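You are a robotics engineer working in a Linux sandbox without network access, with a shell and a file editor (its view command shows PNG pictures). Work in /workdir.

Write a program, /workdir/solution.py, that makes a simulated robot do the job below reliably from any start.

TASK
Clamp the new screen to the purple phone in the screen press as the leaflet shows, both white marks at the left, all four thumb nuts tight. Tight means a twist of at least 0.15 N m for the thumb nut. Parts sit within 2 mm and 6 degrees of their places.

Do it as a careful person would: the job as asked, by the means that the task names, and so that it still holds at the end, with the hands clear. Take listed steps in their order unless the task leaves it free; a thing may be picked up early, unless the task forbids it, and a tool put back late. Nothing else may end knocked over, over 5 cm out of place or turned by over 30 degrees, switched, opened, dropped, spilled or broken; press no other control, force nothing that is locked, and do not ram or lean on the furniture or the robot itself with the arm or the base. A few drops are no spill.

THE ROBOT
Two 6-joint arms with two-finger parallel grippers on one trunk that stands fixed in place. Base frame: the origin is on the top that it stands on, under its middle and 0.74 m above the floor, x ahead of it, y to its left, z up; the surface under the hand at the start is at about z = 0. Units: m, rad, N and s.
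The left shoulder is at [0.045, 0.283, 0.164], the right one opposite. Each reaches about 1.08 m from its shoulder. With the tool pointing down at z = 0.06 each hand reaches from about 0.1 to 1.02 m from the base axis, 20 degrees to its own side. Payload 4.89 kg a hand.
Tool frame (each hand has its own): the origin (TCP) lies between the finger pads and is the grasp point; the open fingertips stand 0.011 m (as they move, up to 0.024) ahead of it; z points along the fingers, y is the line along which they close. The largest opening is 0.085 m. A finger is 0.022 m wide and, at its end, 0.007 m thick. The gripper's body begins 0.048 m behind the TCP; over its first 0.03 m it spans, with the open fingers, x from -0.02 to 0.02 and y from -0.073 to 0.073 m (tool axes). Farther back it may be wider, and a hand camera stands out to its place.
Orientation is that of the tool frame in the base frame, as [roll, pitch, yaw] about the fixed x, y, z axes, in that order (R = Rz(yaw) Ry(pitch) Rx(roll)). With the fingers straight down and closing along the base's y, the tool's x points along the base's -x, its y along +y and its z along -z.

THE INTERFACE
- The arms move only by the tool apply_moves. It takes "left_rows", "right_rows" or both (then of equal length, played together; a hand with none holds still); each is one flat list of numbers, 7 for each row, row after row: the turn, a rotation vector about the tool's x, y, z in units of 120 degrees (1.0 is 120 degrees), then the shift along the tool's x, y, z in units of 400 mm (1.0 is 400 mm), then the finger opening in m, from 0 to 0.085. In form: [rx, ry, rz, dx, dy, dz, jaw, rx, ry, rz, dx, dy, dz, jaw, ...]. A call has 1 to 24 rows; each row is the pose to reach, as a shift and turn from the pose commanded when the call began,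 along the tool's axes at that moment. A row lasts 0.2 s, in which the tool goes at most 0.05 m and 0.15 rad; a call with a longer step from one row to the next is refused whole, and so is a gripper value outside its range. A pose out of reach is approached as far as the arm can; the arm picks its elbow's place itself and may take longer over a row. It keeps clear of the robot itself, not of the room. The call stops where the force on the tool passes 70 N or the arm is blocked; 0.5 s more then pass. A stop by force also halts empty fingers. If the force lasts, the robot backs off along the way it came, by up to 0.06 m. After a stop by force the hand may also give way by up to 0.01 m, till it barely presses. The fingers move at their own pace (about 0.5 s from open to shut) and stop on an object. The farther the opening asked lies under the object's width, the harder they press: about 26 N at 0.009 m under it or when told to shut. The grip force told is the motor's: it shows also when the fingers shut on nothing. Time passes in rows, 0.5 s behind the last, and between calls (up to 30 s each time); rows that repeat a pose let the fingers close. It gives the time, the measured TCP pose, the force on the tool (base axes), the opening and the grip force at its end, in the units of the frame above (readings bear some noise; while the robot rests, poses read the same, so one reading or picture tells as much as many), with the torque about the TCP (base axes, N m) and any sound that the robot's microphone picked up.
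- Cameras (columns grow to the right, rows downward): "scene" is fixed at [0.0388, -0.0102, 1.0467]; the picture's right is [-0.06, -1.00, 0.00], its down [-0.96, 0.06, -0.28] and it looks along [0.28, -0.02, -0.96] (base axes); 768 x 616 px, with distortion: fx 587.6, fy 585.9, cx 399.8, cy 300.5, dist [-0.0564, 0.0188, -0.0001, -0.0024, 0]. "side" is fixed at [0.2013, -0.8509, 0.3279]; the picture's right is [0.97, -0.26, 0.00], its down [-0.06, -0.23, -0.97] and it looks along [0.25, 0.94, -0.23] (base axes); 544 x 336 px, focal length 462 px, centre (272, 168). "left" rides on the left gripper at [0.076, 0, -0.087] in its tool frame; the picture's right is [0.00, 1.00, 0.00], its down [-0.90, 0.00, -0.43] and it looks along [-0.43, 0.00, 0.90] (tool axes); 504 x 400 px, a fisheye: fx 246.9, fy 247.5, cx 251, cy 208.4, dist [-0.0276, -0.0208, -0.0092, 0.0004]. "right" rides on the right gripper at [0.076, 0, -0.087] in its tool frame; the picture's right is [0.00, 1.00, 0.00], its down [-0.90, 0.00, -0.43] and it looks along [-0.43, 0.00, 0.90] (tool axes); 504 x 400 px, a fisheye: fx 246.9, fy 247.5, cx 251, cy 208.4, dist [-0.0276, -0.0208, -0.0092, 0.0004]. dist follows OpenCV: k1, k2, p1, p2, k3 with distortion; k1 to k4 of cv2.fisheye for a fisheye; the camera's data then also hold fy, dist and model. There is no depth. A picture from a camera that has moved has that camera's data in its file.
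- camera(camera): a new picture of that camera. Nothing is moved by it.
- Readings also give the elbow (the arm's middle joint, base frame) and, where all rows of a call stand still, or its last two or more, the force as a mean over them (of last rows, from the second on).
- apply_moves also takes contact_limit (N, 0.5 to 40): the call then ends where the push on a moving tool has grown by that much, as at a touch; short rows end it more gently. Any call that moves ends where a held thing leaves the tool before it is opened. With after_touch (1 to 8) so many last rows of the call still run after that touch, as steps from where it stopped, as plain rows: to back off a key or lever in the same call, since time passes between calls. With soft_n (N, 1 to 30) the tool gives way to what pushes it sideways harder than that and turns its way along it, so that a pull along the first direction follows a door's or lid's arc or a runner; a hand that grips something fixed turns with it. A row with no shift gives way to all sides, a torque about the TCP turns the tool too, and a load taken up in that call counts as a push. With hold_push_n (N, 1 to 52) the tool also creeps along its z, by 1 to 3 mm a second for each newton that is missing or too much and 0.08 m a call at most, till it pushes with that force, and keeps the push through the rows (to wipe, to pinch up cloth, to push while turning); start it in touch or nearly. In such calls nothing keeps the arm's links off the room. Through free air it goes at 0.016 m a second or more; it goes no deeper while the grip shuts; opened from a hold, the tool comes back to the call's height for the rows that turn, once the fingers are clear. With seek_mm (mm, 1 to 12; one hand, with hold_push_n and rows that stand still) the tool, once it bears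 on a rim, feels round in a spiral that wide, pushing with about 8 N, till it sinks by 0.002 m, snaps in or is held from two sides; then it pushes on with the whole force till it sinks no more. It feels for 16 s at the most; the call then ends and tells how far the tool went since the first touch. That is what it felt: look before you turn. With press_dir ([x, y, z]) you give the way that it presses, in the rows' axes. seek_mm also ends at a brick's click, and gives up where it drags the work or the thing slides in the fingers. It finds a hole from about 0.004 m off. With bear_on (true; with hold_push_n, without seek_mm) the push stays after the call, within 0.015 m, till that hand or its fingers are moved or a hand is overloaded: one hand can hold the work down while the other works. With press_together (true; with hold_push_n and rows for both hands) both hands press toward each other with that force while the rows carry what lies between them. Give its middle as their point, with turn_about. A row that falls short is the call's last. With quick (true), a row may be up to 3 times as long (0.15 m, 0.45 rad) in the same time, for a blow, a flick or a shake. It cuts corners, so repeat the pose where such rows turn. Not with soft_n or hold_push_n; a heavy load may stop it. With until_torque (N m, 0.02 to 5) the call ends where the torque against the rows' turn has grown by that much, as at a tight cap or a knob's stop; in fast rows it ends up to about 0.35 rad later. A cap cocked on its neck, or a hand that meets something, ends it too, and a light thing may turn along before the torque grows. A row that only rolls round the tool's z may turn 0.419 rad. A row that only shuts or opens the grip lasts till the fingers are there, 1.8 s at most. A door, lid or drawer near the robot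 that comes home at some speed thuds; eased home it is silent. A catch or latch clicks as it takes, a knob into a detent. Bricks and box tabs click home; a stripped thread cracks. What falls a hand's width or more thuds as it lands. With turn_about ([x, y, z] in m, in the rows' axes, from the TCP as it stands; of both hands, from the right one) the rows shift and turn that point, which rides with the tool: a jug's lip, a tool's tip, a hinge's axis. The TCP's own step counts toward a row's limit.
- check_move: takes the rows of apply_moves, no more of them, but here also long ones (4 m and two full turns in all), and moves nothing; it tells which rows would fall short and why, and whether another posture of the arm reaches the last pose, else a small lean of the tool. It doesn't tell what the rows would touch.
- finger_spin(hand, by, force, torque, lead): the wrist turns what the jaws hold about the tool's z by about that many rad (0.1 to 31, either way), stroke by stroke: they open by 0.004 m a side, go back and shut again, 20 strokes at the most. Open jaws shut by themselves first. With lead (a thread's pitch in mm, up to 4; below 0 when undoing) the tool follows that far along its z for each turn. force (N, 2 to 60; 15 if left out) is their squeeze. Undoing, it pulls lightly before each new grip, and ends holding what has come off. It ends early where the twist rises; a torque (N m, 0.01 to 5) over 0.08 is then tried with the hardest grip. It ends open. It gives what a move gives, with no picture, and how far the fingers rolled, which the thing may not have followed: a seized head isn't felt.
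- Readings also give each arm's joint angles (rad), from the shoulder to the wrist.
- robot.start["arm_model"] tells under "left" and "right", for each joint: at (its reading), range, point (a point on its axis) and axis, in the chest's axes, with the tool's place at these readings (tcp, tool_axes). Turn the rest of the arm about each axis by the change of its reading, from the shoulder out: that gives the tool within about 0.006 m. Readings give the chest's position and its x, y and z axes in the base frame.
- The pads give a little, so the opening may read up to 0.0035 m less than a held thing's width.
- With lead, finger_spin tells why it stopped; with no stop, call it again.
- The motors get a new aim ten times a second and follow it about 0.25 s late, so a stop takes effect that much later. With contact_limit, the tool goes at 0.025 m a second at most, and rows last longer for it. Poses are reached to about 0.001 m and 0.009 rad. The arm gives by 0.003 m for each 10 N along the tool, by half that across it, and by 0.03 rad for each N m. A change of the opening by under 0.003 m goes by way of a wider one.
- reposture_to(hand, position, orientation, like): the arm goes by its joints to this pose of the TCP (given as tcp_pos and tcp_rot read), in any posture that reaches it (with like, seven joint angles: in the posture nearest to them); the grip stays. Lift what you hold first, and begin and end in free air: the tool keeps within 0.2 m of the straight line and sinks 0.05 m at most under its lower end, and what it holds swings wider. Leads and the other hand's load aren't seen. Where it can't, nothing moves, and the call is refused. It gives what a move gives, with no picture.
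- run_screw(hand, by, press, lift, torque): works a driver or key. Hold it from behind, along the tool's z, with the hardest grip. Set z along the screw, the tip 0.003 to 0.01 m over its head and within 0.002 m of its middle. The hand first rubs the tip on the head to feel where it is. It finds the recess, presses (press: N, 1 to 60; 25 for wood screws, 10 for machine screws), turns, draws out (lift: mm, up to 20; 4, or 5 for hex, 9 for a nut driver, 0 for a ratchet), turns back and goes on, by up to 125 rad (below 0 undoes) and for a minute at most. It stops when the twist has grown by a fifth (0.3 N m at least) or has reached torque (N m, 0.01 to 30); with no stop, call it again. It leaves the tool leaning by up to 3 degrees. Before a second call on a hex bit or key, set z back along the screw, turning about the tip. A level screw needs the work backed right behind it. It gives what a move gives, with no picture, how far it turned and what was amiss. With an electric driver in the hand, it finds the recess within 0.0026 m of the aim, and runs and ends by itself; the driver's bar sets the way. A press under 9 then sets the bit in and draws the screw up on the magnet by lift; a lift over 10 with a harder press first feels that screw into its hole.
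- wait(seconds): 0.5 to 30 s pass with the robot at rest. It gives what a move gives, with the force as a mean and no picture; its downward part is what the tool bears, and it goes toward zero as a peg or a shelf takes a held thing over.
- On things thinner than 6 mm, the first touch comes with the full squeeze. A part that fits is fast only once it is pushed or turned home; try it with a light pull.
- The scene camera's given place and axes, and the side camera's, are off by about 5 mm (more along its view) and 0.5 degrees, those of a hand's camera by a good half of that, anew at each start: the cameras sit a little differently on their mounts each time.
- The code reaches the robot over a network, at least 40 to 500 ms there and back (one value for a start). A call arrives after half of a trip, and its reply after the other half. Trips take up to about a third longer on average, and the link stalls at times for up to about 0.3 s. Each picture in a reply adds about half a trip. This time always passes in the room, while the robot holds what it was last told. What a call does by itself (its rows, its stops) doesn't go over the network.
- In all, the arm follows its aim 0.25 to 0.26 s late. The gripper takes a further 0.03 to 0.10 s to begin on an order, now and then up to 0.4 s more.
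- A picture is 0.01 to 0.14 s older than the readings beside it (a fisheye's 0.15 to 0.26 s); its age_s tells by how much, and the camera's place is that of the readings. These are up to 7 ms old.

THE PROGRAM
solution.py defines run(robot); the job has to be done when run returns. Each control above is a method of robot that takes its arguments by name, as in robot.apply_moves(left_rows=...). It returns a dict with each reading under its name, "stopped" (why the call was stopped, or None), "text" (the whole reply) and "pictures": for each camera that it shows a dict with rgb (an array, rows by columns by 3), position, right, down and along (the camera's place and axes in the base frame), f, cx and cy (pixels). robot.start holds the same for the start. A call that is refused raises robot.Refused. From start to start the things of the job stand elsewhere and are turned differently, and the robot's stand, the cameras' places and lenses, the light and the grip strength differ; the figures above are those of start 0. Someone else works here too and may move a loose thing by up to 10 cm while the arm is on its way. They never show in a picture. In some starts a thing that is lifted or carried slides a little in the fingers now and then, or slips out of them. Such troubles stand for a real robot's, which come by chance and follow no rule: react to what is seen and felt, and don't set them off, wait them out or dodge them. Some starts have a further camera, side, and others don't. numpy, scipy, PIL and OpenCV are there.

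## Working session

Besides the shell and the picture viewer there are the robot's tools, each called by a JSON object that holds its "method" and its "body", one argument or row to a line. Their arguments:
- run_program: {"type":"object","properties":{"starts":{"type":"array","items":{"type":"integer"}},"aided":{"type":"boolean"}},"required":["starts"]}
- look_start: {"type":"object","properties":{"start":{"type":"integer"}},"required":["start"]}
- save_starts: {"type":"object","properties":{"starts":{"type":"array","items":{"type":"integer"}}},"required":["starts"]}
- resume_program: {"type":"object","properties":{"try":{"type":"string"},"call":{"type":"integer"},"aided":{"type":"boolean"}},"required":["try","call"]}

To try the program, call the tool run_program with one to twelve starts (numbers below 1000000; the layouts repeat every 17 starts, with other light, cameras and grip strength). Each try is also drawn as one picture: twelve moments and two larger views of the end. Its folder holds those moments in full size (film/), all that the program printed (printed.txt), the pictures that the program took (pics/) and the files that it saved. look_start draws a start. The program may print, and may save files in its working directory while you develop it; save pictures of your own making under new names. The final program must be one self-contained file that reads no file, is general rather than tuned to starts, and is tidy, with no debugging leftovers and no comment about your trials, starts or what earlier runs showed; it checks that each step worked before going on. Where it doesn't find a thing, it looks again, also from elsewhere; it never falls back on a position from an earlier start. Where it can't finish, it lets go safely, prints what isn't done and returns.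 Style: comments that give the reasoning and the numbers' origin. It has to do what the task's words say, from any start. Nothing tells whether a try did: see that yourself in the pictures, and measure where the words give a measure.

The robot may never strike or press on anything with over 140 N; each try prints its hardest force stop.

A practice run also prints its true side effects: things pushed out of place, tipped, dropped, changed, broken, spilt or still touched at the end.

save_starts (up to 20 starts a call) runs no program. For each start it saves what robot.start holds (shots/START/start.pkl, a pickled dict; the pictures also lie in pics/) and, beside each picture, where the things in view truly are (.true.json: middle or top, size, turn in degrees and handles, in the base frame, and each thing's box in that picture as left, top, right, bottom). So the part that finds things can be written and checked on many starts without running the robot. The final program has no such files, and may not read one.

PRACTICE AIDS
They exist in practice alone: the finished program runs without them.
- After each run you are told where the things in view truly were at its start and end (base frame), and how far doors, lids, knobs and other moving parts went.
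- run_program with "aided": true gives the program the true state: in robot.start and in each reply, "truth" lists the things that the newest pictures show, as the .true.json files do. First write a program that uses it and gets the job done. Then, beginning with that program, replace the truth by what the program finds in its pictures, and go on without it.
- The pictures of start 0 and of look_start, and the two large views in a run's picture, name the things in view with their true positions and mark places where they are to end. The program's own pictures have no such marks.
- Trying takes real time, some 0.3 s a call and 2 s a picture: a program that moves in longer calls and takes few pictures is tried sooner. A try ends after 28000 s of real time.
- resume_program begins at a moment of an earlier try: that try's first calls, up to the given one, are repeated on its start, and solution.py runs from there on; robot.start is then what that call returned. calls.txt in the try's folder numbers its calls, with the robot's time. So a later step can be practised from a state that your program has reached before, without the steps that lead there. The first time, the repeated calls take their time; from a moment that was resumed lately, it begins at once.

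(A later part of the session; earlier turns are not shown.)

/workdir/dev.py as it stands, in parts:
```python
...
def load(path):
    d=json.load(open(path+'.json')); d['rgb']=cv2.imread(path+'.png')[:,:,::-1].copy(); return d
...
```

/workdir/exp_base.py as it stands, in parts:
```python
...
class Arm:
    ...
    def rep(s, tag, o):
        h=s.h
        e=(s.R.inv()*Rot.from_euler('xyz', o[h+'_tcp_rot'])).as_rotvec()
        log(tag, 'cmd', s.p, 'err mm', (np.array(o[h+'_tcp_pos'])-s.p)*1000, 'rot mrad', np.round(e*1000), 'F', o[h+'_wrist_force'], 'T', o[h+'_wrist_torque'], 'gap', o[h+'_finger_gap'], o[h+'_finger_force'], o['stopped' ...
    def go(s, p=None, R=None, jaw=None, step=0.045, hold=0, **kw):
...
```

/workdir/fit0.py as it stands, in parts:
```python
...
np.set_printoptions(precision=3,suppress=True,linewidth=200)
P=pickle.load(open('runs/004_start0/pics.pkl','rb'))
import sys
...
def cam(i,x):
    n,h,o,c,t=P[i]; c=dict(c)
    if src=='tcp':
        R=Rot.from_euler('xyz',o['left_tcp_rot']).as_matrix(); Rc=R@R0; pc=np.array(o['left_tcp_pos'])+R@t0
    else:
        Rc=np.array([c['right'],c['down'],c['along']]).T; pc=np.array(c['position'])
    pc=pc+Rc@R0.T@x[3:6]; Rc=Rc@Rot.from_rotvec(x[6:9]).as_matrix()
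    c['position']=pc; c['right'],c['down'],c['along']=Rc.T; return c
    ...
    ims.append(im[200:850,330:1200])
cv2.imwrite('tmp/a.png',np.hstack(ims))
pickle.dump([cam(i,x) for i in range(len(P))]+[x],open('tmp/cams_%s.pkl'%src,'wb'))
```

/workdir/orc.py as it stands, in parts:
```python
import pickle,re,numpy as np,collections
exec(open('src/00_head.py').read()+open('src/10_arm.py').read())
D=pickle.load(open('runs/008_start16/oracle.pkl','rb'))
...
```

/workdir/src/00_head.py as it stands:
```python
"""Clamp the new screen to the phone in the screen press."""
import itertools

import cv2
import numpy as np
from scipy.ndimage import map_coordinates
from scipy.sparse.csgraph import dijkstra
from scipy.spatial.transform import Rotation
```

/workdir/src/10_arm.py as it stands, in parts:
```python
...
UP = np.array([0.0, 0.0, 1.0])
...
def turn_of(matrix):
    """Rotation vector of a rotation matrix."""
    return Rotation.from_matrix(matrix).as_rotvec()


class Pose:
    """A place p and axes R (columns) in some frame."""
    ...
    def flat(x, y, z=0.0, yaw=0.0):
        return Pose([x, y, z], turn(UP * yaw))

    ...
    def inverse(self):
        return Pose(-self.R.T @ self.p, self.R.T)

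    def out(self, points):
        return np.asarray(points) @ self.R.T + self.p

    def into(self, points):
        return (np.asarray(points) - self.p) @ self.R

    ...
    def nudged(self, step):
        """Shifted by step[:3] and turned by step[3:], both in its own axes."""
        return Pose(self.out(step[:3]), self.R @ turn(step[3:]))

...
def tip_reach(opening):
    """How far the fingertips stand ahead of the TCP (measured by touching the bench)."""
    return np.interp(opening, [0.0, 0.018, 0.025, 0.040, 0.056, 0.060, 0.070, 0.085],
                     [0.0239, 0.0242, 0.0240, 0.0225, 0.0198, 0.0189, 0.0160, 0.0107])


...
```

```bash
cd /workdir
cat > src/05_parts.py <<'EOF'


# --------------------------------------------------------------------------------------
# The kit. Sizes are in metres, measured in close pictures and by touch. A part's frame has
# its origin in the middle of its underside and x along its length.
# --------------------------------------------------------------------------------------
SIZE = {'press': (0.176, 0.124, 0.014), 'mat': (0.180, 0.160, 0.003),
        'phone': (0.132, 0.060, 0.008), 'screen': (0.128, 0.056, 0.002),
        'pad': (0.131, 0.059, 0.004), 'plate': (0.131, 0.059, 0.008),
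        'bar': (0.112, 0.018, 0.010), 'buffer': (0.018, 0.018, 0.010),
        'nut': (0.025, 0.025, 0.014)}
SLABS = ('phone', 'screen', 'pad', 'plate')         # the leaflet's steps 2 to 5
RINGS = ('buffer', 'nut')
COUNT = {'press': 1, 'phone': 1, 'screen': 1, 'pad': 1, 'plate': 1, 'bar': 2, 'buffer': 4, 'nut': 4}
RISER = 0.012                                       # the slabs lie this high over their mats
MAT_OFFSET = 0.235                                  # of each mat from the middle between them

# In the press's frame its label runs along the edge at -y, so the white marks belong at -x.
STUDS = [(x, y) for x in (-0.036, 0.036) for y in (-0.046, 0.046)]
STUD_TOP = 0.064
NEST_INNER, NEST_OUTER, NEST_ARM_END, NEST_TOP = (0.0665, 0.0305), (0.0765, 0.0384), 0.050, 0.032
# Height of each part's underside in the finished stack.
SEAT = {'phone': 0.014, 'screen': 0.022, 'pad': 0.024, 'plate': 0.028, 'bar': 0.036,
        'buffer': 0.046, 'nut': 0.056}

# The leaflet's sheet, from the middle of its lower edge: half width, lean back and height.
LEAFLET_HALF, LEAFLET_DEPTH, LEAFLET_TOP = 0.212, 0.150, 0.270
EOF
cat > src/20_vision.py <<'EOF'


# --------------------------------------------------------------------------------------
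# Pictures
# --------------------------------------------------------------------------------------
def ramp(value, low, high):
    return np.clip((value - low) / (high - low), 0, 1)


def corners(xs, ys, zs):
    return np.array(list(itertools.product(xs, ys, zs)), float)


BALL_SKIN = corners(*[(-1, 0, 1)] * 3)
BALL_SKIN = 1.1 * BALL_SKIN / np.maximum(np.linalg.norm(BALL_SKIN, axis=1, keepdims=True), 1)


def finger_solids(opening):
    """Convex pieces, in the tool frame, that cover the gripper as its own camera sees it."""
    tip, half = tip_reach(opening), opening / 2
    pad = corners((-0.012, 0.012), (half - 0.0015, half + 0.009), (tip + 0.0015, tip - 0.040))
    outer = np.vstack([corners((-0.015, 0.015), (half + 0.002, half + 0.020), [tip - 0.026]),
                       corners((-0.020, 0.020), (half, half + 0.034), [tip - 0.046]),
                       corners((-0.020, 0.020), (0.030, 0.072), [-0.085])])
    inner = np.vstack([corners((-0.021, 0.021), (half + 0.001, half + 0.016), [tip - 0.040]),
                       corners((-0.021, 0.021), (0.002, 0.025), [-0.080])])
    pieces = [piece * [1, side, 1] for piece in (pad, outer, inner) for side in (1, -1)]
    return pieces + [corners((-0.02, 0.034), (-0.04, 0.04), (-0.064, -0.09))]


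class View:
    """A picture with its camera. A hand's camera is placed by the tool's pose and the arm's
    mount, so the view gains from a later calibration of that mount."""

    def __init__(self, picture, arm=None, tool=None):
        self.lens, self.arm, self.tool = picture, arm, tool
        self.rgb = np.asarray(picture['rgb'], np.float32)
        self.smooth = cv2.GaussianBlur(self.rgb, (0, 0), 0.7)
        self.given = Pose(picture['position'], np.array([picture[k] for k in ('right', 'down', 'along')]).T)
        self.hidden = np.zeros(self.rgb.shape[:2], np.uint8)
        if picture.get('model') == 'fisheye':
            # The picture is a disc; its black corners are the dark areas that reach the frame's.
            _, labels = cv2.connectedComponents((self.smooth.max(2) < 14).astype(np.uint8))
            rim = np.isin(labels, [k for k in labels[[0, 0, -1, -1], [0, -1, 0, -1]] if k])
            rows, columns = np.indices(rim.shape)
            rim &= np.hypot(columns - picture['cx'], rows - picture['cy']) > 0.45 * rim.shape[1]
            self.hidden = cv2.dilate(rim.astype(np.uint8), np.ones((9, 9), np.uint8))
        self.tone = None

    @property
    def pose(self):
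        return self.tool @ self.arm.mount if self.arm else self.given

    def pixels(self, local):
        """Pixels of points given in the camera's frame; far outside where out of sight."""
        lens = self.lens
        x, y, z = np.moveaxis(local, -1, 0)
        k = lens.get('dist', np.zeros(5))
        if lens.get('model') == 'fisheye':
            radius = np.hypot(x, y) + 1e-12
            angle = np.arctan2(radius, z)
            bent = angle * np.polyval([k[3], k[2], k[1], k[0], 1], np.minimum(angle, 1.25) ** 2)
            u, v = x * bent / radius, y * bent / radius
        else:
            x, y = x / np.maximum(z, 0.01), y / np.maximum(z, 0.01)
            square = np.minimum(x * x + y * y, 2.5)
            gain = np.polyval([k[4], k[1], k[0], 1], square)
            u = x * gain + np.clip(2 * k[2] * x * y + k[3] * (square + 2 * x * x), -0.1, 0.1)
            v = y * gain + np.clip(k[2] * (square + 2 * y * y) + 2 * k[3] * x * y, -0.1, 0.1)
        return np.stack([lens['f'] * u + lens['cx'], lens.get('fy', lens['f']) * v + lens['cy']], -1)

    def project(self, points):
        return self.pixels(self.pose.into(points))

    def shows(self, pixels, hidden=None):
        hidden = self.hidden if hidden is None else hidden
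        limit = np.array(hidden.shape[::-1]) - 2
        safe = np.clip(pixels, 1, limit)
        spot = np.rint(safe).astype(int)
        return np.all(safe == pixels, -1) & (hidden[spot[..., 1], spot[..., 0]] == 0)

    def masked(self, solids, hidden=None):
        """The mask of hidden pixels with those behind these convex solids added."""
        hidden = (self.hidden if hidden is None else hidden).copy()
        for solid in solids:
            local = self.pose.into(solid)
            if local[:, 2].max() > 0.02:
                if len(solid) < 20:                 # long edges bend in a fisheye
                    local = np.linspace(local[:, None], local[None], 5).reshape(-1, 3)
                outline = np.clip(self.pixels(local), -4000, 4000).astype(np.int32)
                cv2.fillConvexPoly(hidden, cv2.convexHull(outline), 1)
        return hidden

    def balance(self):
        """Express colours as log ratios (red/green, blue/green, green) against the bench's
        beige, which takes out each camera's exposure and colour cast."""
        log = np.log(self.smooth + 8)
        tone = np.dstack([log[..., 0] - log[..., 1], log[..., 2] - log[..., 1], log[..., 1]])
        below = self.pose.p[:2] if self.arm else (0.3, 0.1)
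        span = np.linspace(-0.3, 0.3, 70)
        spots = self.project(corners(np.clip(below[0] + span, 0.05, 0.5), below[1] + span, [0]))
        spots = np.rint(spots[self.shows(spots)]).astype(int)
        sample = tone[spots[:, 1], spots[:, 0]]
        warmth = sample[:, 0] - sample[:, 1]
        sample = sample[(warmth > 0.08) & (warmth < 0.55) & (sample[:, 0] < 0.25)]
        if len(sample) > 50:
            self.tone = tone - np.median(sample, 0).astype(np.float32)
        return self.tone is not None

    def sample(self, points, hidden=None):
        """Colours at points (rows, columns, 3), and where they are in sight."""
        spots = self.project(points).astype(np.float32)
        seen = self.shows(spots, hidden)
        spots = np.clip(spots, -1, 5000)
        return cv2.remap(self.tone, spots[..., 0], spots[..., 1], cv2.INTER_LINEAR), seen

    def patch(self, frame, x, y, z):
        """Colours in sight on a rectangle given in a frame by its ranges of x and y."""
        tone, seen = self.sample(frame.out(corners(np.linspace(*x, 9), np.linspace(*y, 9), [z]))[None])
        return tone[seen]


def colour_maps(tone):
    """How far each colour is that of a part. Against the bench, (red/green, blue/green) is
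    (0.7, 0.1) on a bar, (0.53, -0.39) on the pad, (0.13, -0.9) on a buffer, (-0.29, 0.38) on
    a mat and (-0.06, 0.16) on anything grey, however bright."""
    a, b, light = np.moveaxis(tone, -1, 0)
    blue = ramp(b - a, 0.42, 0.55) * ramp(light, -1.2, -0.9)
    dark = ramp(-light, 0.45, 0.85) * ramp(-a, -0.25, -0.12) * ramp(b, -0.25, -0.1) * (1 - blue)
    grey = np.maximum(ramp(b - a, 0.07, 0.15) * (1 - blue), dark)
    return {'red': ramp(a, 0.17, 0.33) * ramp(b, -0.22, -0.1), 'blue': blue, 'dark': dark, 'grey': grey,
            'orange': ramp(a, 0.25, 0.4) * ramp(-b, 0.1, 0.22),
            'yellow': ramp(-b, 0.15, 0.35) * ramp(-a, -0.4, -0.28),
            'dull': grey * ramp(-light, 0.05, 0.35)}


# --------------------------------------------------------------------------------------
# Finding parts: their shapes are matched to colour maps of the bench as seen from above
# --------------------------------------------------------------------------------------
def outside(x, y, kind):
    """Distance from a part's outline on the plan, negative within it."""
    length, width, _ = SIZE[kind]
    radius = width / 2 if kind in RINGS + ('bar',) else 0.006
    dx, dy = np.abs(x) - length / 2 + radius, np.abs(y) - width / 2 + radius
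    return np.hypot(np.maximum(dx, 0), np.maximum(dy, 0)) + np.minimum(np.maximum(dx, dy), 0) - radius


def pattern(kind, x, y):
    """Regions (colour, weight, where) whose weighted mean colours add up to 1 on the part."""
    if kind == 'mats':
        edge = outside(x, np.abs(y) - MAT_OFFSET, 'mat')
        return [('blue', 1, (edge < -0.001) & (edge > -0.009)), ('blue', -1, (edge > 0.002) & (edge < 0.012))]
    edge = outside(x, y, kind)
    if kind == 'press':
        nest = np.maximum(np.abs(x) - NEST_OUTER[0], np.abs(y) - NEST_OUTER[1])
        walls = (nest < 0) & (nest > -0.009) & (np.abs(x) > NEST_ARM_END)
        return [('dark', 0.7, walls), ('dark', -0.5, (edge < -0.003) & (nest > 0.005)),
                ('grey', 0.3, (edge < -0.003) & (nest > 0.003)), ('grey', -0.3, (edge > 0.008) & (edge < 0.016))]
    colour = {'pad': 'orange', 'bar': 'red', 'buffer': 'yellow', 'nut': 'dull'}.get(kind, 'grey')
    if kind in RINGS:
        return [(colour, 1, (edge < -0.0005) & (np.hypot(x, y) > 0.004)),
                (colour, -1.5, (edge > 0.005) & (edge < 0.011))]
    return [(colour, 0.5, edge < -0.002), (colour, 0.5, (edge < -0.001) & (edge > -0.007)),
            (colour, -1, (edge > 0.002) & (edge < 0.009))]


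def match(view, kind, xs, ys, foot, hidden=None, least=0.5):
    """(score, pose) of the places within the ranges xs, ys where a part that stands at the
    height `foot` fits the view, best first. A half-hidden one scores less."""
    fine = xs[1] - xs[0] < 0.4
    step = 0.004 if kind == 'mats' else 0.001 if fine and kind in RINGS else 0.002
    half = {'mats': 0.34, 'press': 0.125}.get(kind) or np.hypot(*SIZE[kind][:2]) / 2 + 0.012
    height = {'mats': 0.002, 'press': 0.023}.get(kind) or SIZE[kind][2] * 0.8
    gx, gy = np.arange(xs[0] - half, xs[1] + half, step), np.arange(ys[0] - half, ys[1] + half, step)
    grid = np.stack(np.meshgrid(gx, gy, [foot + height], indexing='ij'), -1)[:, :, 0]
    tone, seen = view.sample(grid, hidden)
    seen = seen.astype(np.float32)
    maps = colour_maps(tone)
    offsets = np.arange(-round(half / step), round(half / step) + 1) * step
    u, v = np.meshgrid(offsets, offsets, indexing='ij')
    yaws = {'mats': np.radians(np.arange(-9, 10, 3)), 'buffer': [0.0], 'nut': [0.0]}.get(
        kind, np.radians(np.arange(0, 180, 5 if fine else 7.5)))
    best, best_yaw = np.zeros_like(seen), np.zeros_like(seen)
    for yaw in yaws:
        score, sight = 0, 1
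        for colour, weight, where in pattern(kind, u * np.cos(yaw) + v * np.sin(yaw),
                                             v * np.cos(yaw) - u * np.sin(yaw)):
            kernel = (where / where.sum()).astype(np.float32)
            share, total = [cv2.filter2D(layer, -1, kernel, borderType=cv2.BORDER_CONSTANT)
                            for layer in (seen, maps[colour] * seen)]
            score = score + weight * total / np.maximum(share, 0.1)
            sight = np.minimum(sight, share)
        score = score * (0.5 + 0.5 * sight) * (sight > 0.3)
        best_yaw[score > best] = yaw
        best = np.maximum(best, score)
    best[(gx < xs[0]) | (gx > xs[1])] = 0
    best[:, (gy < ys[0]) | (gy > ys[1])] = 0
    found = []
    while best.max() > least and len(found) < 12:
        i, j = np.unravel_index(best.argmax(), best.shape)
        pose = Pose.flat(gx[i], gy[j], foot, best_yaw[i, j])
        found.append((float(best[i, j]), pose))
        if kind == 'mats':
            break
        local = pose.into(grid)
        best[outside(local[..., 0], local[..., 1], kind) < 0.4 * SIZE[kind][1]] = 0
    return found


def mark_contrast(view, pose, kind):
    """How much brighter than its surroundings the white mark is, taken at -x, for the pose
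    as it is and turned end for end."""
    contrasts = []
    for frame in (pose, pose @ Pose.flat(0, 0, 0, np.pi)):
        top = SIZE[kind][2]
        mark = view.patch(frame, (-0.060, -0.053), (-0.006, 0.006), top)
        beside = view.patch(frame, (-0.049, -0.042), (-0.012, 0.012), top)
        enough = min(len(mark), len(beside)) > 20
        contrasts.append(np.percentile(mark[:, 2], 70) - np.median(beside[:, 2]) if enough else 0.0)
    return contrasts


def tell_slab(view, pose):
    """Which of the three grey slabs this is, and its pose with any white mark at -x. The
    phone has an orange plug opposite its mark; the screen is black unless it glares."""
    turned = pose @ Pose.flat(0, 0, 0, np.pi)
    plugs = [view.patch(frame, (0.044, 0.055), (-0.007, 0.007), 0.006) for frame in (pose, turned)]
    warmth = [np.percentile(p[:, 0] - p[:, 1], 70) if len(p) > 20 else 0.0 for p in plugs]
    if max(warmth) > 0.2:
        return 'phone', pose if warmth[0] > warmth[1] else turned
    marks = mark_contrast(view, pose, 'screen')
    middle = view.patch(pose, (-0.028, 0.028), (-0.015, 0.015), 0.004)
    flanks = np.vstack([view.patch(frame, (0.039, 0.050), (-0.02, 0.02), 0.004) for frame in (pose, turned)])
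    if min(len(middle), len(flanks)) < 20:
        return 'plate', pose
    middle, flanks = np.median(middle[:, 2]), np.median(flanks[:, 2])
    if flanks > -0.6 and flanks - middle > 0.5 and max(marks) < 0.6:
        return 'phone', pose if marks[0] > marks[1] else turned
    if max(marks) > 0.4 or min(middle, flanks) < -0.9:
        return 'screen', pose if marks[0] > marks[1] else turned
    return 'plate', pose


def label_contrast(view, press):
    """Print on the press's edge at -y less that on its edge at +y: the lettering makes the
    brightness along its line vary where bare metal's doesn't."""
    busy = []
    for side in (-1, 1):
        line = press.out(corners(np.linspace(-0.022, 0.022, 60), side * np.array([0.054, 0.055, 0.056]), [0.014]))
        beside = line + press.R[:, 1] * side * -0.006
        (on, seen), (off, seen_too) = view.sample(line[None]), view.sample(beside[None])
        if (seen & seen_too).mean() < 0.7:
            return 0.0
        busy.append(np.median((off - on)[seen & seen_too][:, 2]))
    return busy[0] - busy[1]


def find_leaflet(views, bench):
    """The leaflet's foot: the pose at which the sheet's lower and side edges best divide pale
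    paper from the bench. It stands somewhere behind the mats."""
    slope = np.array([LEAFLET_DEPTH, 0, LEAFLET_TOP]) / np.hypot(LEAFLET_DEPTH, LEAFLET_TOP)
    along = np.outer(np.linspace(-0.19, 0.19, 16), [0, 1, 0])
    rise = np.outer(np.linspace(0.02, 0.12, 5), slope)
    paper = np.vstack([along + 0.014 * slope] + [rise + [0, s * (LEAFLET_HALF - 0.007), 0] for s in (1, -1)])
    bare = np.vstack([along - [0.010, 0, 0]] + [rise + [0, s * (LEAFLET_HALF + 0.007), 0] for s in (1, -1)])
    best = np.array([bench.p[0] + 0.2, bench.p[1], 0.0])
    for spans, counts in (((0.09, 0.15, 0.35), (19, 31, 15)), ((0.012, 0.016, 0.05), (9, 9, 9))):
        trials = best + corners(*[np.linspace(-s, s, n) for s, n in zip(spans, counts)])
        cos, sin = np.cos(trials[:, 2:]), np.sin(trials[:, 2:])
        total, count = 0, 0
        for view in views:
            pale, seen = [], True
            for points in (paper, bare):
                x, y, z = points.T
                tone, shown = view.sample(np.stack([trials[:, :1] + cos * x - sin * y,
                                                    trials[:, 1:2] + sin * x + cos * y, z + 0 * cos], -1))
                pale.append(np.clip(tone[..., 1] - tone[..., 0], -0.05, 0.15) + 0.3 * np.clip(tone[..., 2], -0.4, 0.3))
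                seen = seen & shown
            total = total + (np.clip(pale[0] - pale[1], -0.1, 0.2) * seen).sum(1)
            count = count + seen.sum(1)
        score = total / np.maximum(count, 0.7 * np.max(count) + 1)
        best = trials[score.argmax()]
    return Pose.flat(best[0], best[1], 0, best[2]) if score.max() > 0.07 else None


# --------------------------------------------------------------------------------------
# Measuring parts: their edges are fitted to the picture's, to a fraction of a pixel
# --------------------------------------------------------------------------------------
# Mixes of red, green and blue that rise on leaving a region of that colour. ANY takes a
# change of whatever kind, for surfaces that mirror the light.
DARK, BRIGHT, ANY = (0.33, 0.33, 0.33), (-0.33, -0.33, -0.33), (0, 0, 0)
RED, YELLOW, ORANGE = (-0.8, 0.8, 0), (-0.4, -0.4, 0.8), (-0.7, 0, 0.7)


def side(start, end, count):
    """Points and outward normals along a side of an outline that runs anticlockwise."""
    dx, dy = np.subtract(end, start) / np.linalg.norm(np.subtract(end, start))
    return np.c_[np.linspace(start, end, count), np.tile([dy, -dx], (count, 1))]


def rectangle(length, width, trim, spacing, x=0.0):
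    a, b = length / 2, width / 2
    long = side((trim - a, -b), (a - trim, -b), max(2, round(length / spacing / 1.5)))
    short = side((a, trim - b), (a, b - trim), max(2, round(width / spacing)))
    return np.vstack([long, short, -long, -short]) + [x, 0, 0, 0]


def circle(radius, count, x=0.0, span=(0, 2 * np.pi)):
    angles = np.linspace(*span, count, endpoint=False)
    normals = np.c_[np.cos(angles), np.sin(angles)]
    return np.c_[normals * radius + [x, 0], normals]


def edges_of(kind, eye):
    """Rows (x, y, z, normal x, normal y, colour mix) of the edges that show from `eye`, all
    in the part's frame."""
    def edge(outline, top, mix, foot=None):
        # Where a wall faces the camera, its outline against the background is its foot.
        facing = ((eye[:2] - outline[:, :2]) * outline[:, 2:]).sum(1) > 0
        z = np.where(facing, top if foot is None else foot, top)
        return np.c_[outline[:, :2], z, outline[:, 2:], np.tile(mix, (len(z), 1))]

    if kind in ('press', 'filled press'):
        (xi, yi), (xo, yo), end = NEST_INNER, NEST_OUTER, NEST_ARM_END
        half = [side((xo, 0.002), (xo, yo - 0.004), 11), side((xo - 0.004, yo), (end + 0.003, yo), 8),
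                side((end, yo - 0.002), (end, yi + 0.004), 2)]
        if kind == 'press':
            half += [side((xi, yi - 0.008), (xi, 0.002), 8), side((end + 0.003, yi), (xi - 0.007, yi), 4)]
        walls = np.vstack([np.vstack(half) * [sx, sy, sx, sy] for sx in (1, -1) for sy in (1, -1)])
        base = edge(rectangle(0.176, 0.124, 0.012, 0.007), 0.0133, ANY, 0)
        # The walls' upper edges are bevelled by 2 mm.
        return np.vstack([edge(walls, NEST_TOP - 0.002, DARK, 0.014), base[base[:, 2] > 0]])
    length, width, top = SIZE[kind]
    if kind == 'phone':                             # battery, mark and plug are flat prints
        return np.vstack([edge(rectangle(0.0716, 0.0415, 0.003, 0.003, 0.002), top, DARK),
                          edge(rectangle(0.005, 0.018, 0.002, 0.004, -0.056), top, BRIGHT),
                          edge(rectangle(0.012, 0.018, 0.003, 0.004, 0.0495), top, ORANGE)])
    if kind in SLABS:
        rim = edge(rectangle(length, width, 0.008, 0.0035), top - 0.0003, ORANGE if kind == 'pad' else ANY, 0.0003)
        mark = edge(rectangle(0.0045, 0.018, 0.002, 0.003, -0.0572), top, BRIGHT)
        return np.vstack([rim, mark]) if kind == 'screen' else rim
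    if kind == 'bar':
        flank, cap = side((-0.036, -0.009), (0.036, -0.009), 16), circle(0.010, 14, 0.046, (-1.6, 1.85))
        return edge(np.vstack([flank, cap, -flank, -cap]), top, RED, 0)
    if kind == 'buffer':
        return np.vstack([edge(circle(0.009, 32), top, YELLOW, 0), edge(circle(0.009, 32), top, YELLOW)])
    return np.vstack([edge(circle(0.0123, 48), top - 0.0005, DARK, 0.0005), edge(circle(0.0033, 16), top, DARK)])


def edge_offsets(view, local, rows, hidden, reach):
    """For edge rows of a part at `local` (its pose in the camera's frame): their pixels, their
    outward directions, how far outward the picture's edges lie (NaN: none), and which show."""
    points, normals = rows[:, :3], np.c_[rows[:, 3:5], np.zeros(len(rows))]
    spots, ahead, beyond = [view.pixels(local.out(points + 0.001 * d)) for d in (0, np.cross(UP, normals), normals)]
    across = (ahead - spots)[:, ::-1] * [1, -1]
    across *= (np.sign(((beyond - spots) * across).sum(1)) / (np.linalg.norm(across, axis=1) + 1e-9))[:, None]
    steps = np.arange(-reach - 1, reach + 1.01, 0.25)
    line = spots[:, None] + steps[:, None] * across[:, None]
    profile = np.stack([map_coordinates(view.smooth[..., c], (line[..., 1], line[..., 0]), order=1, mode='nearest')
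                        for c in range(3)], -1)
    change, steps, line = profile[:, 6:] - profile[:, :-6], steps[3:-3], line[:, 3:-3]
    mix = rows[:, None, 5:]
    strength = np.where(mix.any(-1), (change * mix).sum(-1), np.linalg.norm(change, axis=-1) * 0.58)
    # Only peaks count, and of two the nearer unless the other is much stronger.
    peaks = np.zeros_like(strength)
    middle = strength[:, 1:-1]
    peaks[:, 1:-1] = middle * ((middle >= strength[:, :-2]) & (middle > strength[:, 2:]))
    peaks *= view.shows(line, hidden)
    k = np.clip((peaks * np.exp(-0.8 * (steps / reach) ** 2)).argmax(1), 1, len(steps) - 2)
    n = np.arange(len(k))
    before, at, after = strength[n, k - 1], peaks[n, k], strength[n, k + 1]
    offsets = steps[k] + 0.125 * (before - after) / np.minimum(before - 2 * at + after, -1e-6)
    shown = view.shows(spots, hidden)
    return spots, across, np.where(shown & (at > 5), offsets, np.nan), shown


def fit_edges(kind, views, place, spread, masks=None, reaches=(8, 5, 3, 2, 2)):
    """Robust least squares for numbers x with the prior 0 +- spread, where place(view, x) is
    the part's pose in that view's camera frame. Gives x, the share of the edges in sight that
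    agree within a pixel, and the uncertainty of x."""
    spread = np.asarray(spread, float)
    x = np.zeros(len(spread))
    for reach in reaches:
        slopes, misses, in_sight = [], [], 0
        for view, hidden in zip(views, masks or [None] * len(views)):
            local = place(view, x)
            rows = edges_of(kind, local.inverse().p)
            spots, across, offsets, shown = edge_offsets(view, local, rows, hidden, reach)
            moves = [((view.pixels(place(view, x + d).out(rows[:, :3])) - spots) * across).sum(1) / 1e-5
                     for d in 1e-5 * np.eye(len(x))]
            found = np.isfinite(offsets)
            slopes.append(np.array(moves).T[found])
            misses.append(offsets[found])
            in_sight += shown.sum()
        slopes, misses = np.vstack(slopes), np.concatenate(misses)
        if len(misses) < 8:
            return x, 0.0, spread
        change = np.zeros(len(x))
        for scale in np.geomspace(reach, max(0.5, reach / 5), 6):
            weights = 1 / (1 + ((misses - slopes @ change) / scale) ** 2) ** 2
            normal = (slopes.T * weights) @ slopes + np.diag(spread ** -2)
            change = np.linalg.solve(normal, (slopes.T * weights) @ misses - x / spread ** 2)
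        x = x + change
    return x, (np.abs(misses - slopes @ change) < 1).sum() / in_sight, np.sqrt(np.diag(np.linalg.inv(normal)))


LYING = (0.01, 0.01, 1e-5, 1e-5, 1e-5, 0.2)         # free to shift and turn on the plan only


def measure(view, kind, guess, spread=LYING, hidden=None, reaches=(8, 5, 3, 2, 2)):
    """A part's pose near a guess, the share of its edges that agree, and its uncertainty."""
    if kind in RINGS:                               # a ring's turn about its axis means nothing
        spread = tuple(spread[:5]) + (1e-5,)
    start = view.pose.inverse() @ guess
    x, share, doubt = fit_edges(kind, [view], lambda _, x: start.nudged(x), spread, [hidden], reaches)
    return guess.nudged(x), share, doubt


def calibrate(arm, views, press, kind):
    """Correct the mount of an arm's camera, which is off by some 3 mm and 0.3 degrees, so that
    views from different sides agree on the press. Gives the press's pose and the edges' share."""
    def place(view, x):
        return (view.tool @ arm.mount.nudged(x[6:])).inverse() @ press.nudged(x[:6])

    x, share, _ = fit_edges(kind, views, place, LYING + (0.004,) * 3 + (0.008,) * 3,
                            reaches=(14, 10, 6, 4, 3, 2, 2))
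    if share > 0.5:
        arm.mount = arm.mount.nudged(x[6:])
    return press.nudged(x[:6]), share
EOF
cat > tv.py <<'EOF'
import pickle, sys, time
exec(''.join(open('src/'+f).read() for f in ('00_head.py','05_parts.py','10_arm.py','20_vision.py')))
np.set_printoptions(precision=2,suppress=True,linewidth=200)
class A: pass
arm=A(); al=np.array([-0.43,0,0.9028]); al/=np.linalg.norm(al); arm.mount=Pose([0.0762,0,-0.0867],np.array([[0,1,0],np.cross(al,[0,1,0]),al]).T); M0=arm.mount
def mk(rec):
    n,h,o,c,t=rec; tool=Pose(o[h+'_tcp_pos'],Rotation.from_euler('xyz',o[h+'_tcp_rot']).as_matrix()); v=View(c,arm,tool)
    v.hidden=v.masked([tool.out(s) for s in finger_solids(o[h+'_finger_gap'])]); v.balance(); return v
def draw(v,kind,pose,sc=2):
    im=v.rgb[:,:,::-1].copy(); im[v.hidden>0]=im[v.hidden>0]*0.7+[50,0,0]; im=cv2.resize(np.uint8(np.clip(im,0,255)),None,fx=sc,fy=sc,interpolation=cv2.INTER_CUBIC)
    local=v.pose.inverse()@pose; rows=edges_of(kind,local.inverse().p); sp,ac,off,sh=edge_offsets(v,local,rows,None,2)
    for s,o,h in zip(sp,off,sh):
        if h: cv2.circle(im,tuple(np.int32((s+0.5)*sc)),1,(0,255,0) if abs(o)<1 else (0,0,255),-1)
    return im
if __name__=='__main__':
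    V=[mk(r) for r in pickle.load(open('runs/004_start0/pics.pkl','rb'))]
    t=time.time(); f=match(V[1],'press',(0.25,0.47),(-0.05,0.17),0); print([(round(s,2),p.p,np.degrees(p.yaw)) for s,p in f],time.time()-t)
    for sub in ([0,2,4],[1,3,5],[0,1,2,3,4,5],[0,2,4,7],[0,2],range(10)):
      for kind in ('press','filled press'):
        arm.mount=M0; P,sh=calibrate(arm,[V[i] for i in sub],f[0][1],kind); d=M0.inverse()@arm.mount
        print(sub,kind,P.p*1000,round(np.degrees(P.yaw),2),round(sh,2),(arm.mount.p-M0.p)*1000,turn_of(d.R)*1000)
    arm.mount=M0; P,sh=calibrate(arm,V,f[0][1],'press')
    print('single',np.array([np.r_[(lambda q:(q[0].p-P.p)[:2]*1000)(measure(v,'filled press',P))] for v in V]).T)
    print('label',np.array([label_contrast(v,P) for v in V]))
    R=pickle.load(open('runs/005_start0/pics.pkl','rb')); ims=[draw(V[0],'press',P)[100:700,150:850]]
    T={'phone':(.288,.285),'screen':(.382,.285),'buffer':(.496,.398),'nut':(.425,-.07),'bar':(.212,-.143),'pad':(.288,-.181),'plate':(.377,-.175)}
    for i,r in enumerate(R):
        k=r[0]; v=mk(r); x,y=T[k]; t=time.time()
        f=match(v,k,(x-.05,x+.05),(y-.05,y+.05),RISER if k in SLABS else 0); g=f[0][1]; kk=k
        if k in ('phone','screen','plate'): kk,g=tell_slab(v,g)
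        p,sh,d=measure(v,k,g); p6,sh6,d6=measure(v,k,p,(0.01,0.01,0.01,0.1,0.1,0.1))
        print(k,kk,np.array([s for s,_ in f]),p.p*1000,round(np.degrees(p.yaw),1),round(sh,2),'free',(p6.p-p.p)*1000,turn_of(p6.R@p.R.T)*1000,round(sh6,2))
        if i in (0,2,4,6,8): ims.append(draw(v,k,p)[100:700,150:850])
    cv2.imwrite('tmp/a.png',cv2.resize(np.vstack([np.hstack(ims[:3]),np.hstack(ims[3:])]),None,fx=0.8,fy=0.8,interpolation=cv2.INTER_AREA))
EOF
python3 tv.py
```

```text
[(0.79, array([0.36, 0.06, 0.  ]), np.float64(79.99999767274336))] 1.6146798133850098
[0, 2, 4] press [357.11  57.76  -0.  ] 81.89 0.87 [-0.9   0.77 -3.7 ] [-2.87  2.64  0.89]
[0, 2, 4] filled press [357.07  57.75  -0.  ] 81.9 0.88 [-0.92  0.69 -3.93] [-2.27  3.14  1.24]
[1, 3, 5] press [357.16  57.8   -0.  ] 81.88 0.95 [-1.33  0.91 -4.09] [-0.78  2.45  0.99]
[1, 3, 5] filled press [357.13  57.77  -0.  ] 81.92 0.93 [-1.78  1.21 -4.53] [2.   1.07 0.25]
[0, 1, 2, 3, 4, 5] press [357.12  57.78  -0.  ] 81.81 0.92 [-0.95  0.82 -3.8 ] [-2.63  2.49  2.34]
[0, 1, 2, 3, 4, 5] filled press [357.1   57.75  -0.  ] 81.9 0.91 [-1.14  0.93 -4.15] [-1.01  2.16  0.76]
[0, 2, 4, 7] press [357.17  57.76  -0.  ] 82.2 0.87 [-0.96  0.63 -3.77] [-2.45  3.66 -3.83]
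[0, 2, 4, 7] filled press [357.13  57.74  -0.  ] 82.14 0.87 [-1.04  0.63 -4.11] [-1.36  3.86 -2.38]
[0, 2] press [357.15  57.83  -0.  ] 81.91 0.86 [-1.01  0.86 -3.7 ] [-1.98  2.46  0.97]
[0, 2] filled press [357.06  57.8   -0.  ] 81.91 0.86 [-0.82  0.6  -3.79] [-2.75  3.59  1.57]
range(0, 10) press [357.14  57.79  -0.  ] 82.06 0.91 [-0.9   0.62 -3.82] [-2.75  4.11 -1.88]
range(0, 10) filled press [357.13  57.78  -0.  ] 82.05 0.9 [-0.96  0.7  -4.09] [-1.73  3.67 -1.67]
single [[ 0.03  0.06  0.01 -0.11 -0.18 -0.01  0.3   0.77 -0.12  0.26]
 [-0.09 -0.04  0.07 -0.08 -0.03  0.05  0.22 -0.12  0.08 -0.11]]
label [-0.32 -0.34 -0.32 -0.31 -0.14 -0.16 -0.2  -0.36  0.   -0.24]
phone phone [0.82] [287.76 285.36  12.  ] -89.8 1.0 free [-0.15  0.    0.56] [-3.8  -9.47 -0.49] 1.0
phone phone [0.88] [287.87 285.15  12.  ] -90.0 1.0 free [-0.04  0.12  0.89] [1.95 6.33 0.33] 1.0
screen screen [0.89] [382.36 285.27  12.  ] -89.5 0.82 free [-0.04  0.6   0.12] [-18.98  54.01  -2.69] 0.98
screen screen [0.95] [381.91 284.85  12.  ] -89.8 0.96 free [ 0.01 -0.1   0.58] [ 5.17  1.95 -0.83] 0.99
buffer buffer [1.] [496.59 397.88  -0.  ] -0.0 0.83 free [ 0.8   0.01 -1.34] [  1.74 -39.53  -0.  ] 0.83
buffer buffer [1.] [496.25 397.59  -0.  ] -0.0 0.81 free [ 0.03 -2.69 -2.44] [-196.57    1.51   -0.  ] 1.0
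nut nut [1.   0.89] [425.71 -70.84   0.  ] 0.0 0.81 free [-0.54  0.46  3.35] [-25.05 -55.84  -0.  ] 0.94
nut nut [1.  0.8] [425.   -69.53   0.  ] 0.0 0.81 free [-0.07 -0.48  3.55] [100.05  16.4    0.  ] 1.0
bar bar [0.93] [ 212.11 -143.32    0.  ] 88.9 0.98 free [0.23 0.02 0.12] [ -1.67 -63.93   0.65] 1.0
bar bar [0.99] [ 211.79 -143.5     0.  ] 89.0 1.0 free [-0.1  -0.01  0.09] [ 1.98 11.06  0.1 ] 1.0
pad pad [0.96] [ 288.97 -181.9    12.  ] 87.2 0.99 free [-0.02 -0.19  1.04] [ 5.63 -3.55 -0.75] 1.0
pad pad [0.9] [ 288.73 -182.56   12.  ] 87.2 0.82 free [-0.13  0.38  1.  ] [ 2.57 -0.83  0.34] 1.0
plate plate [0.87] [ 377.94 -174.82   12.  ] 88.2 0.92 free [-0.05 -0.4  -0.22] [15.63 27.61  0.18] 0.97
plate plate [0.86] [ 377.36 -175.03   12.  ] 88.2 1.0 free [-0.03  0.16 -0.62] [-12.96  -0.74  -1.27] 1.0
```

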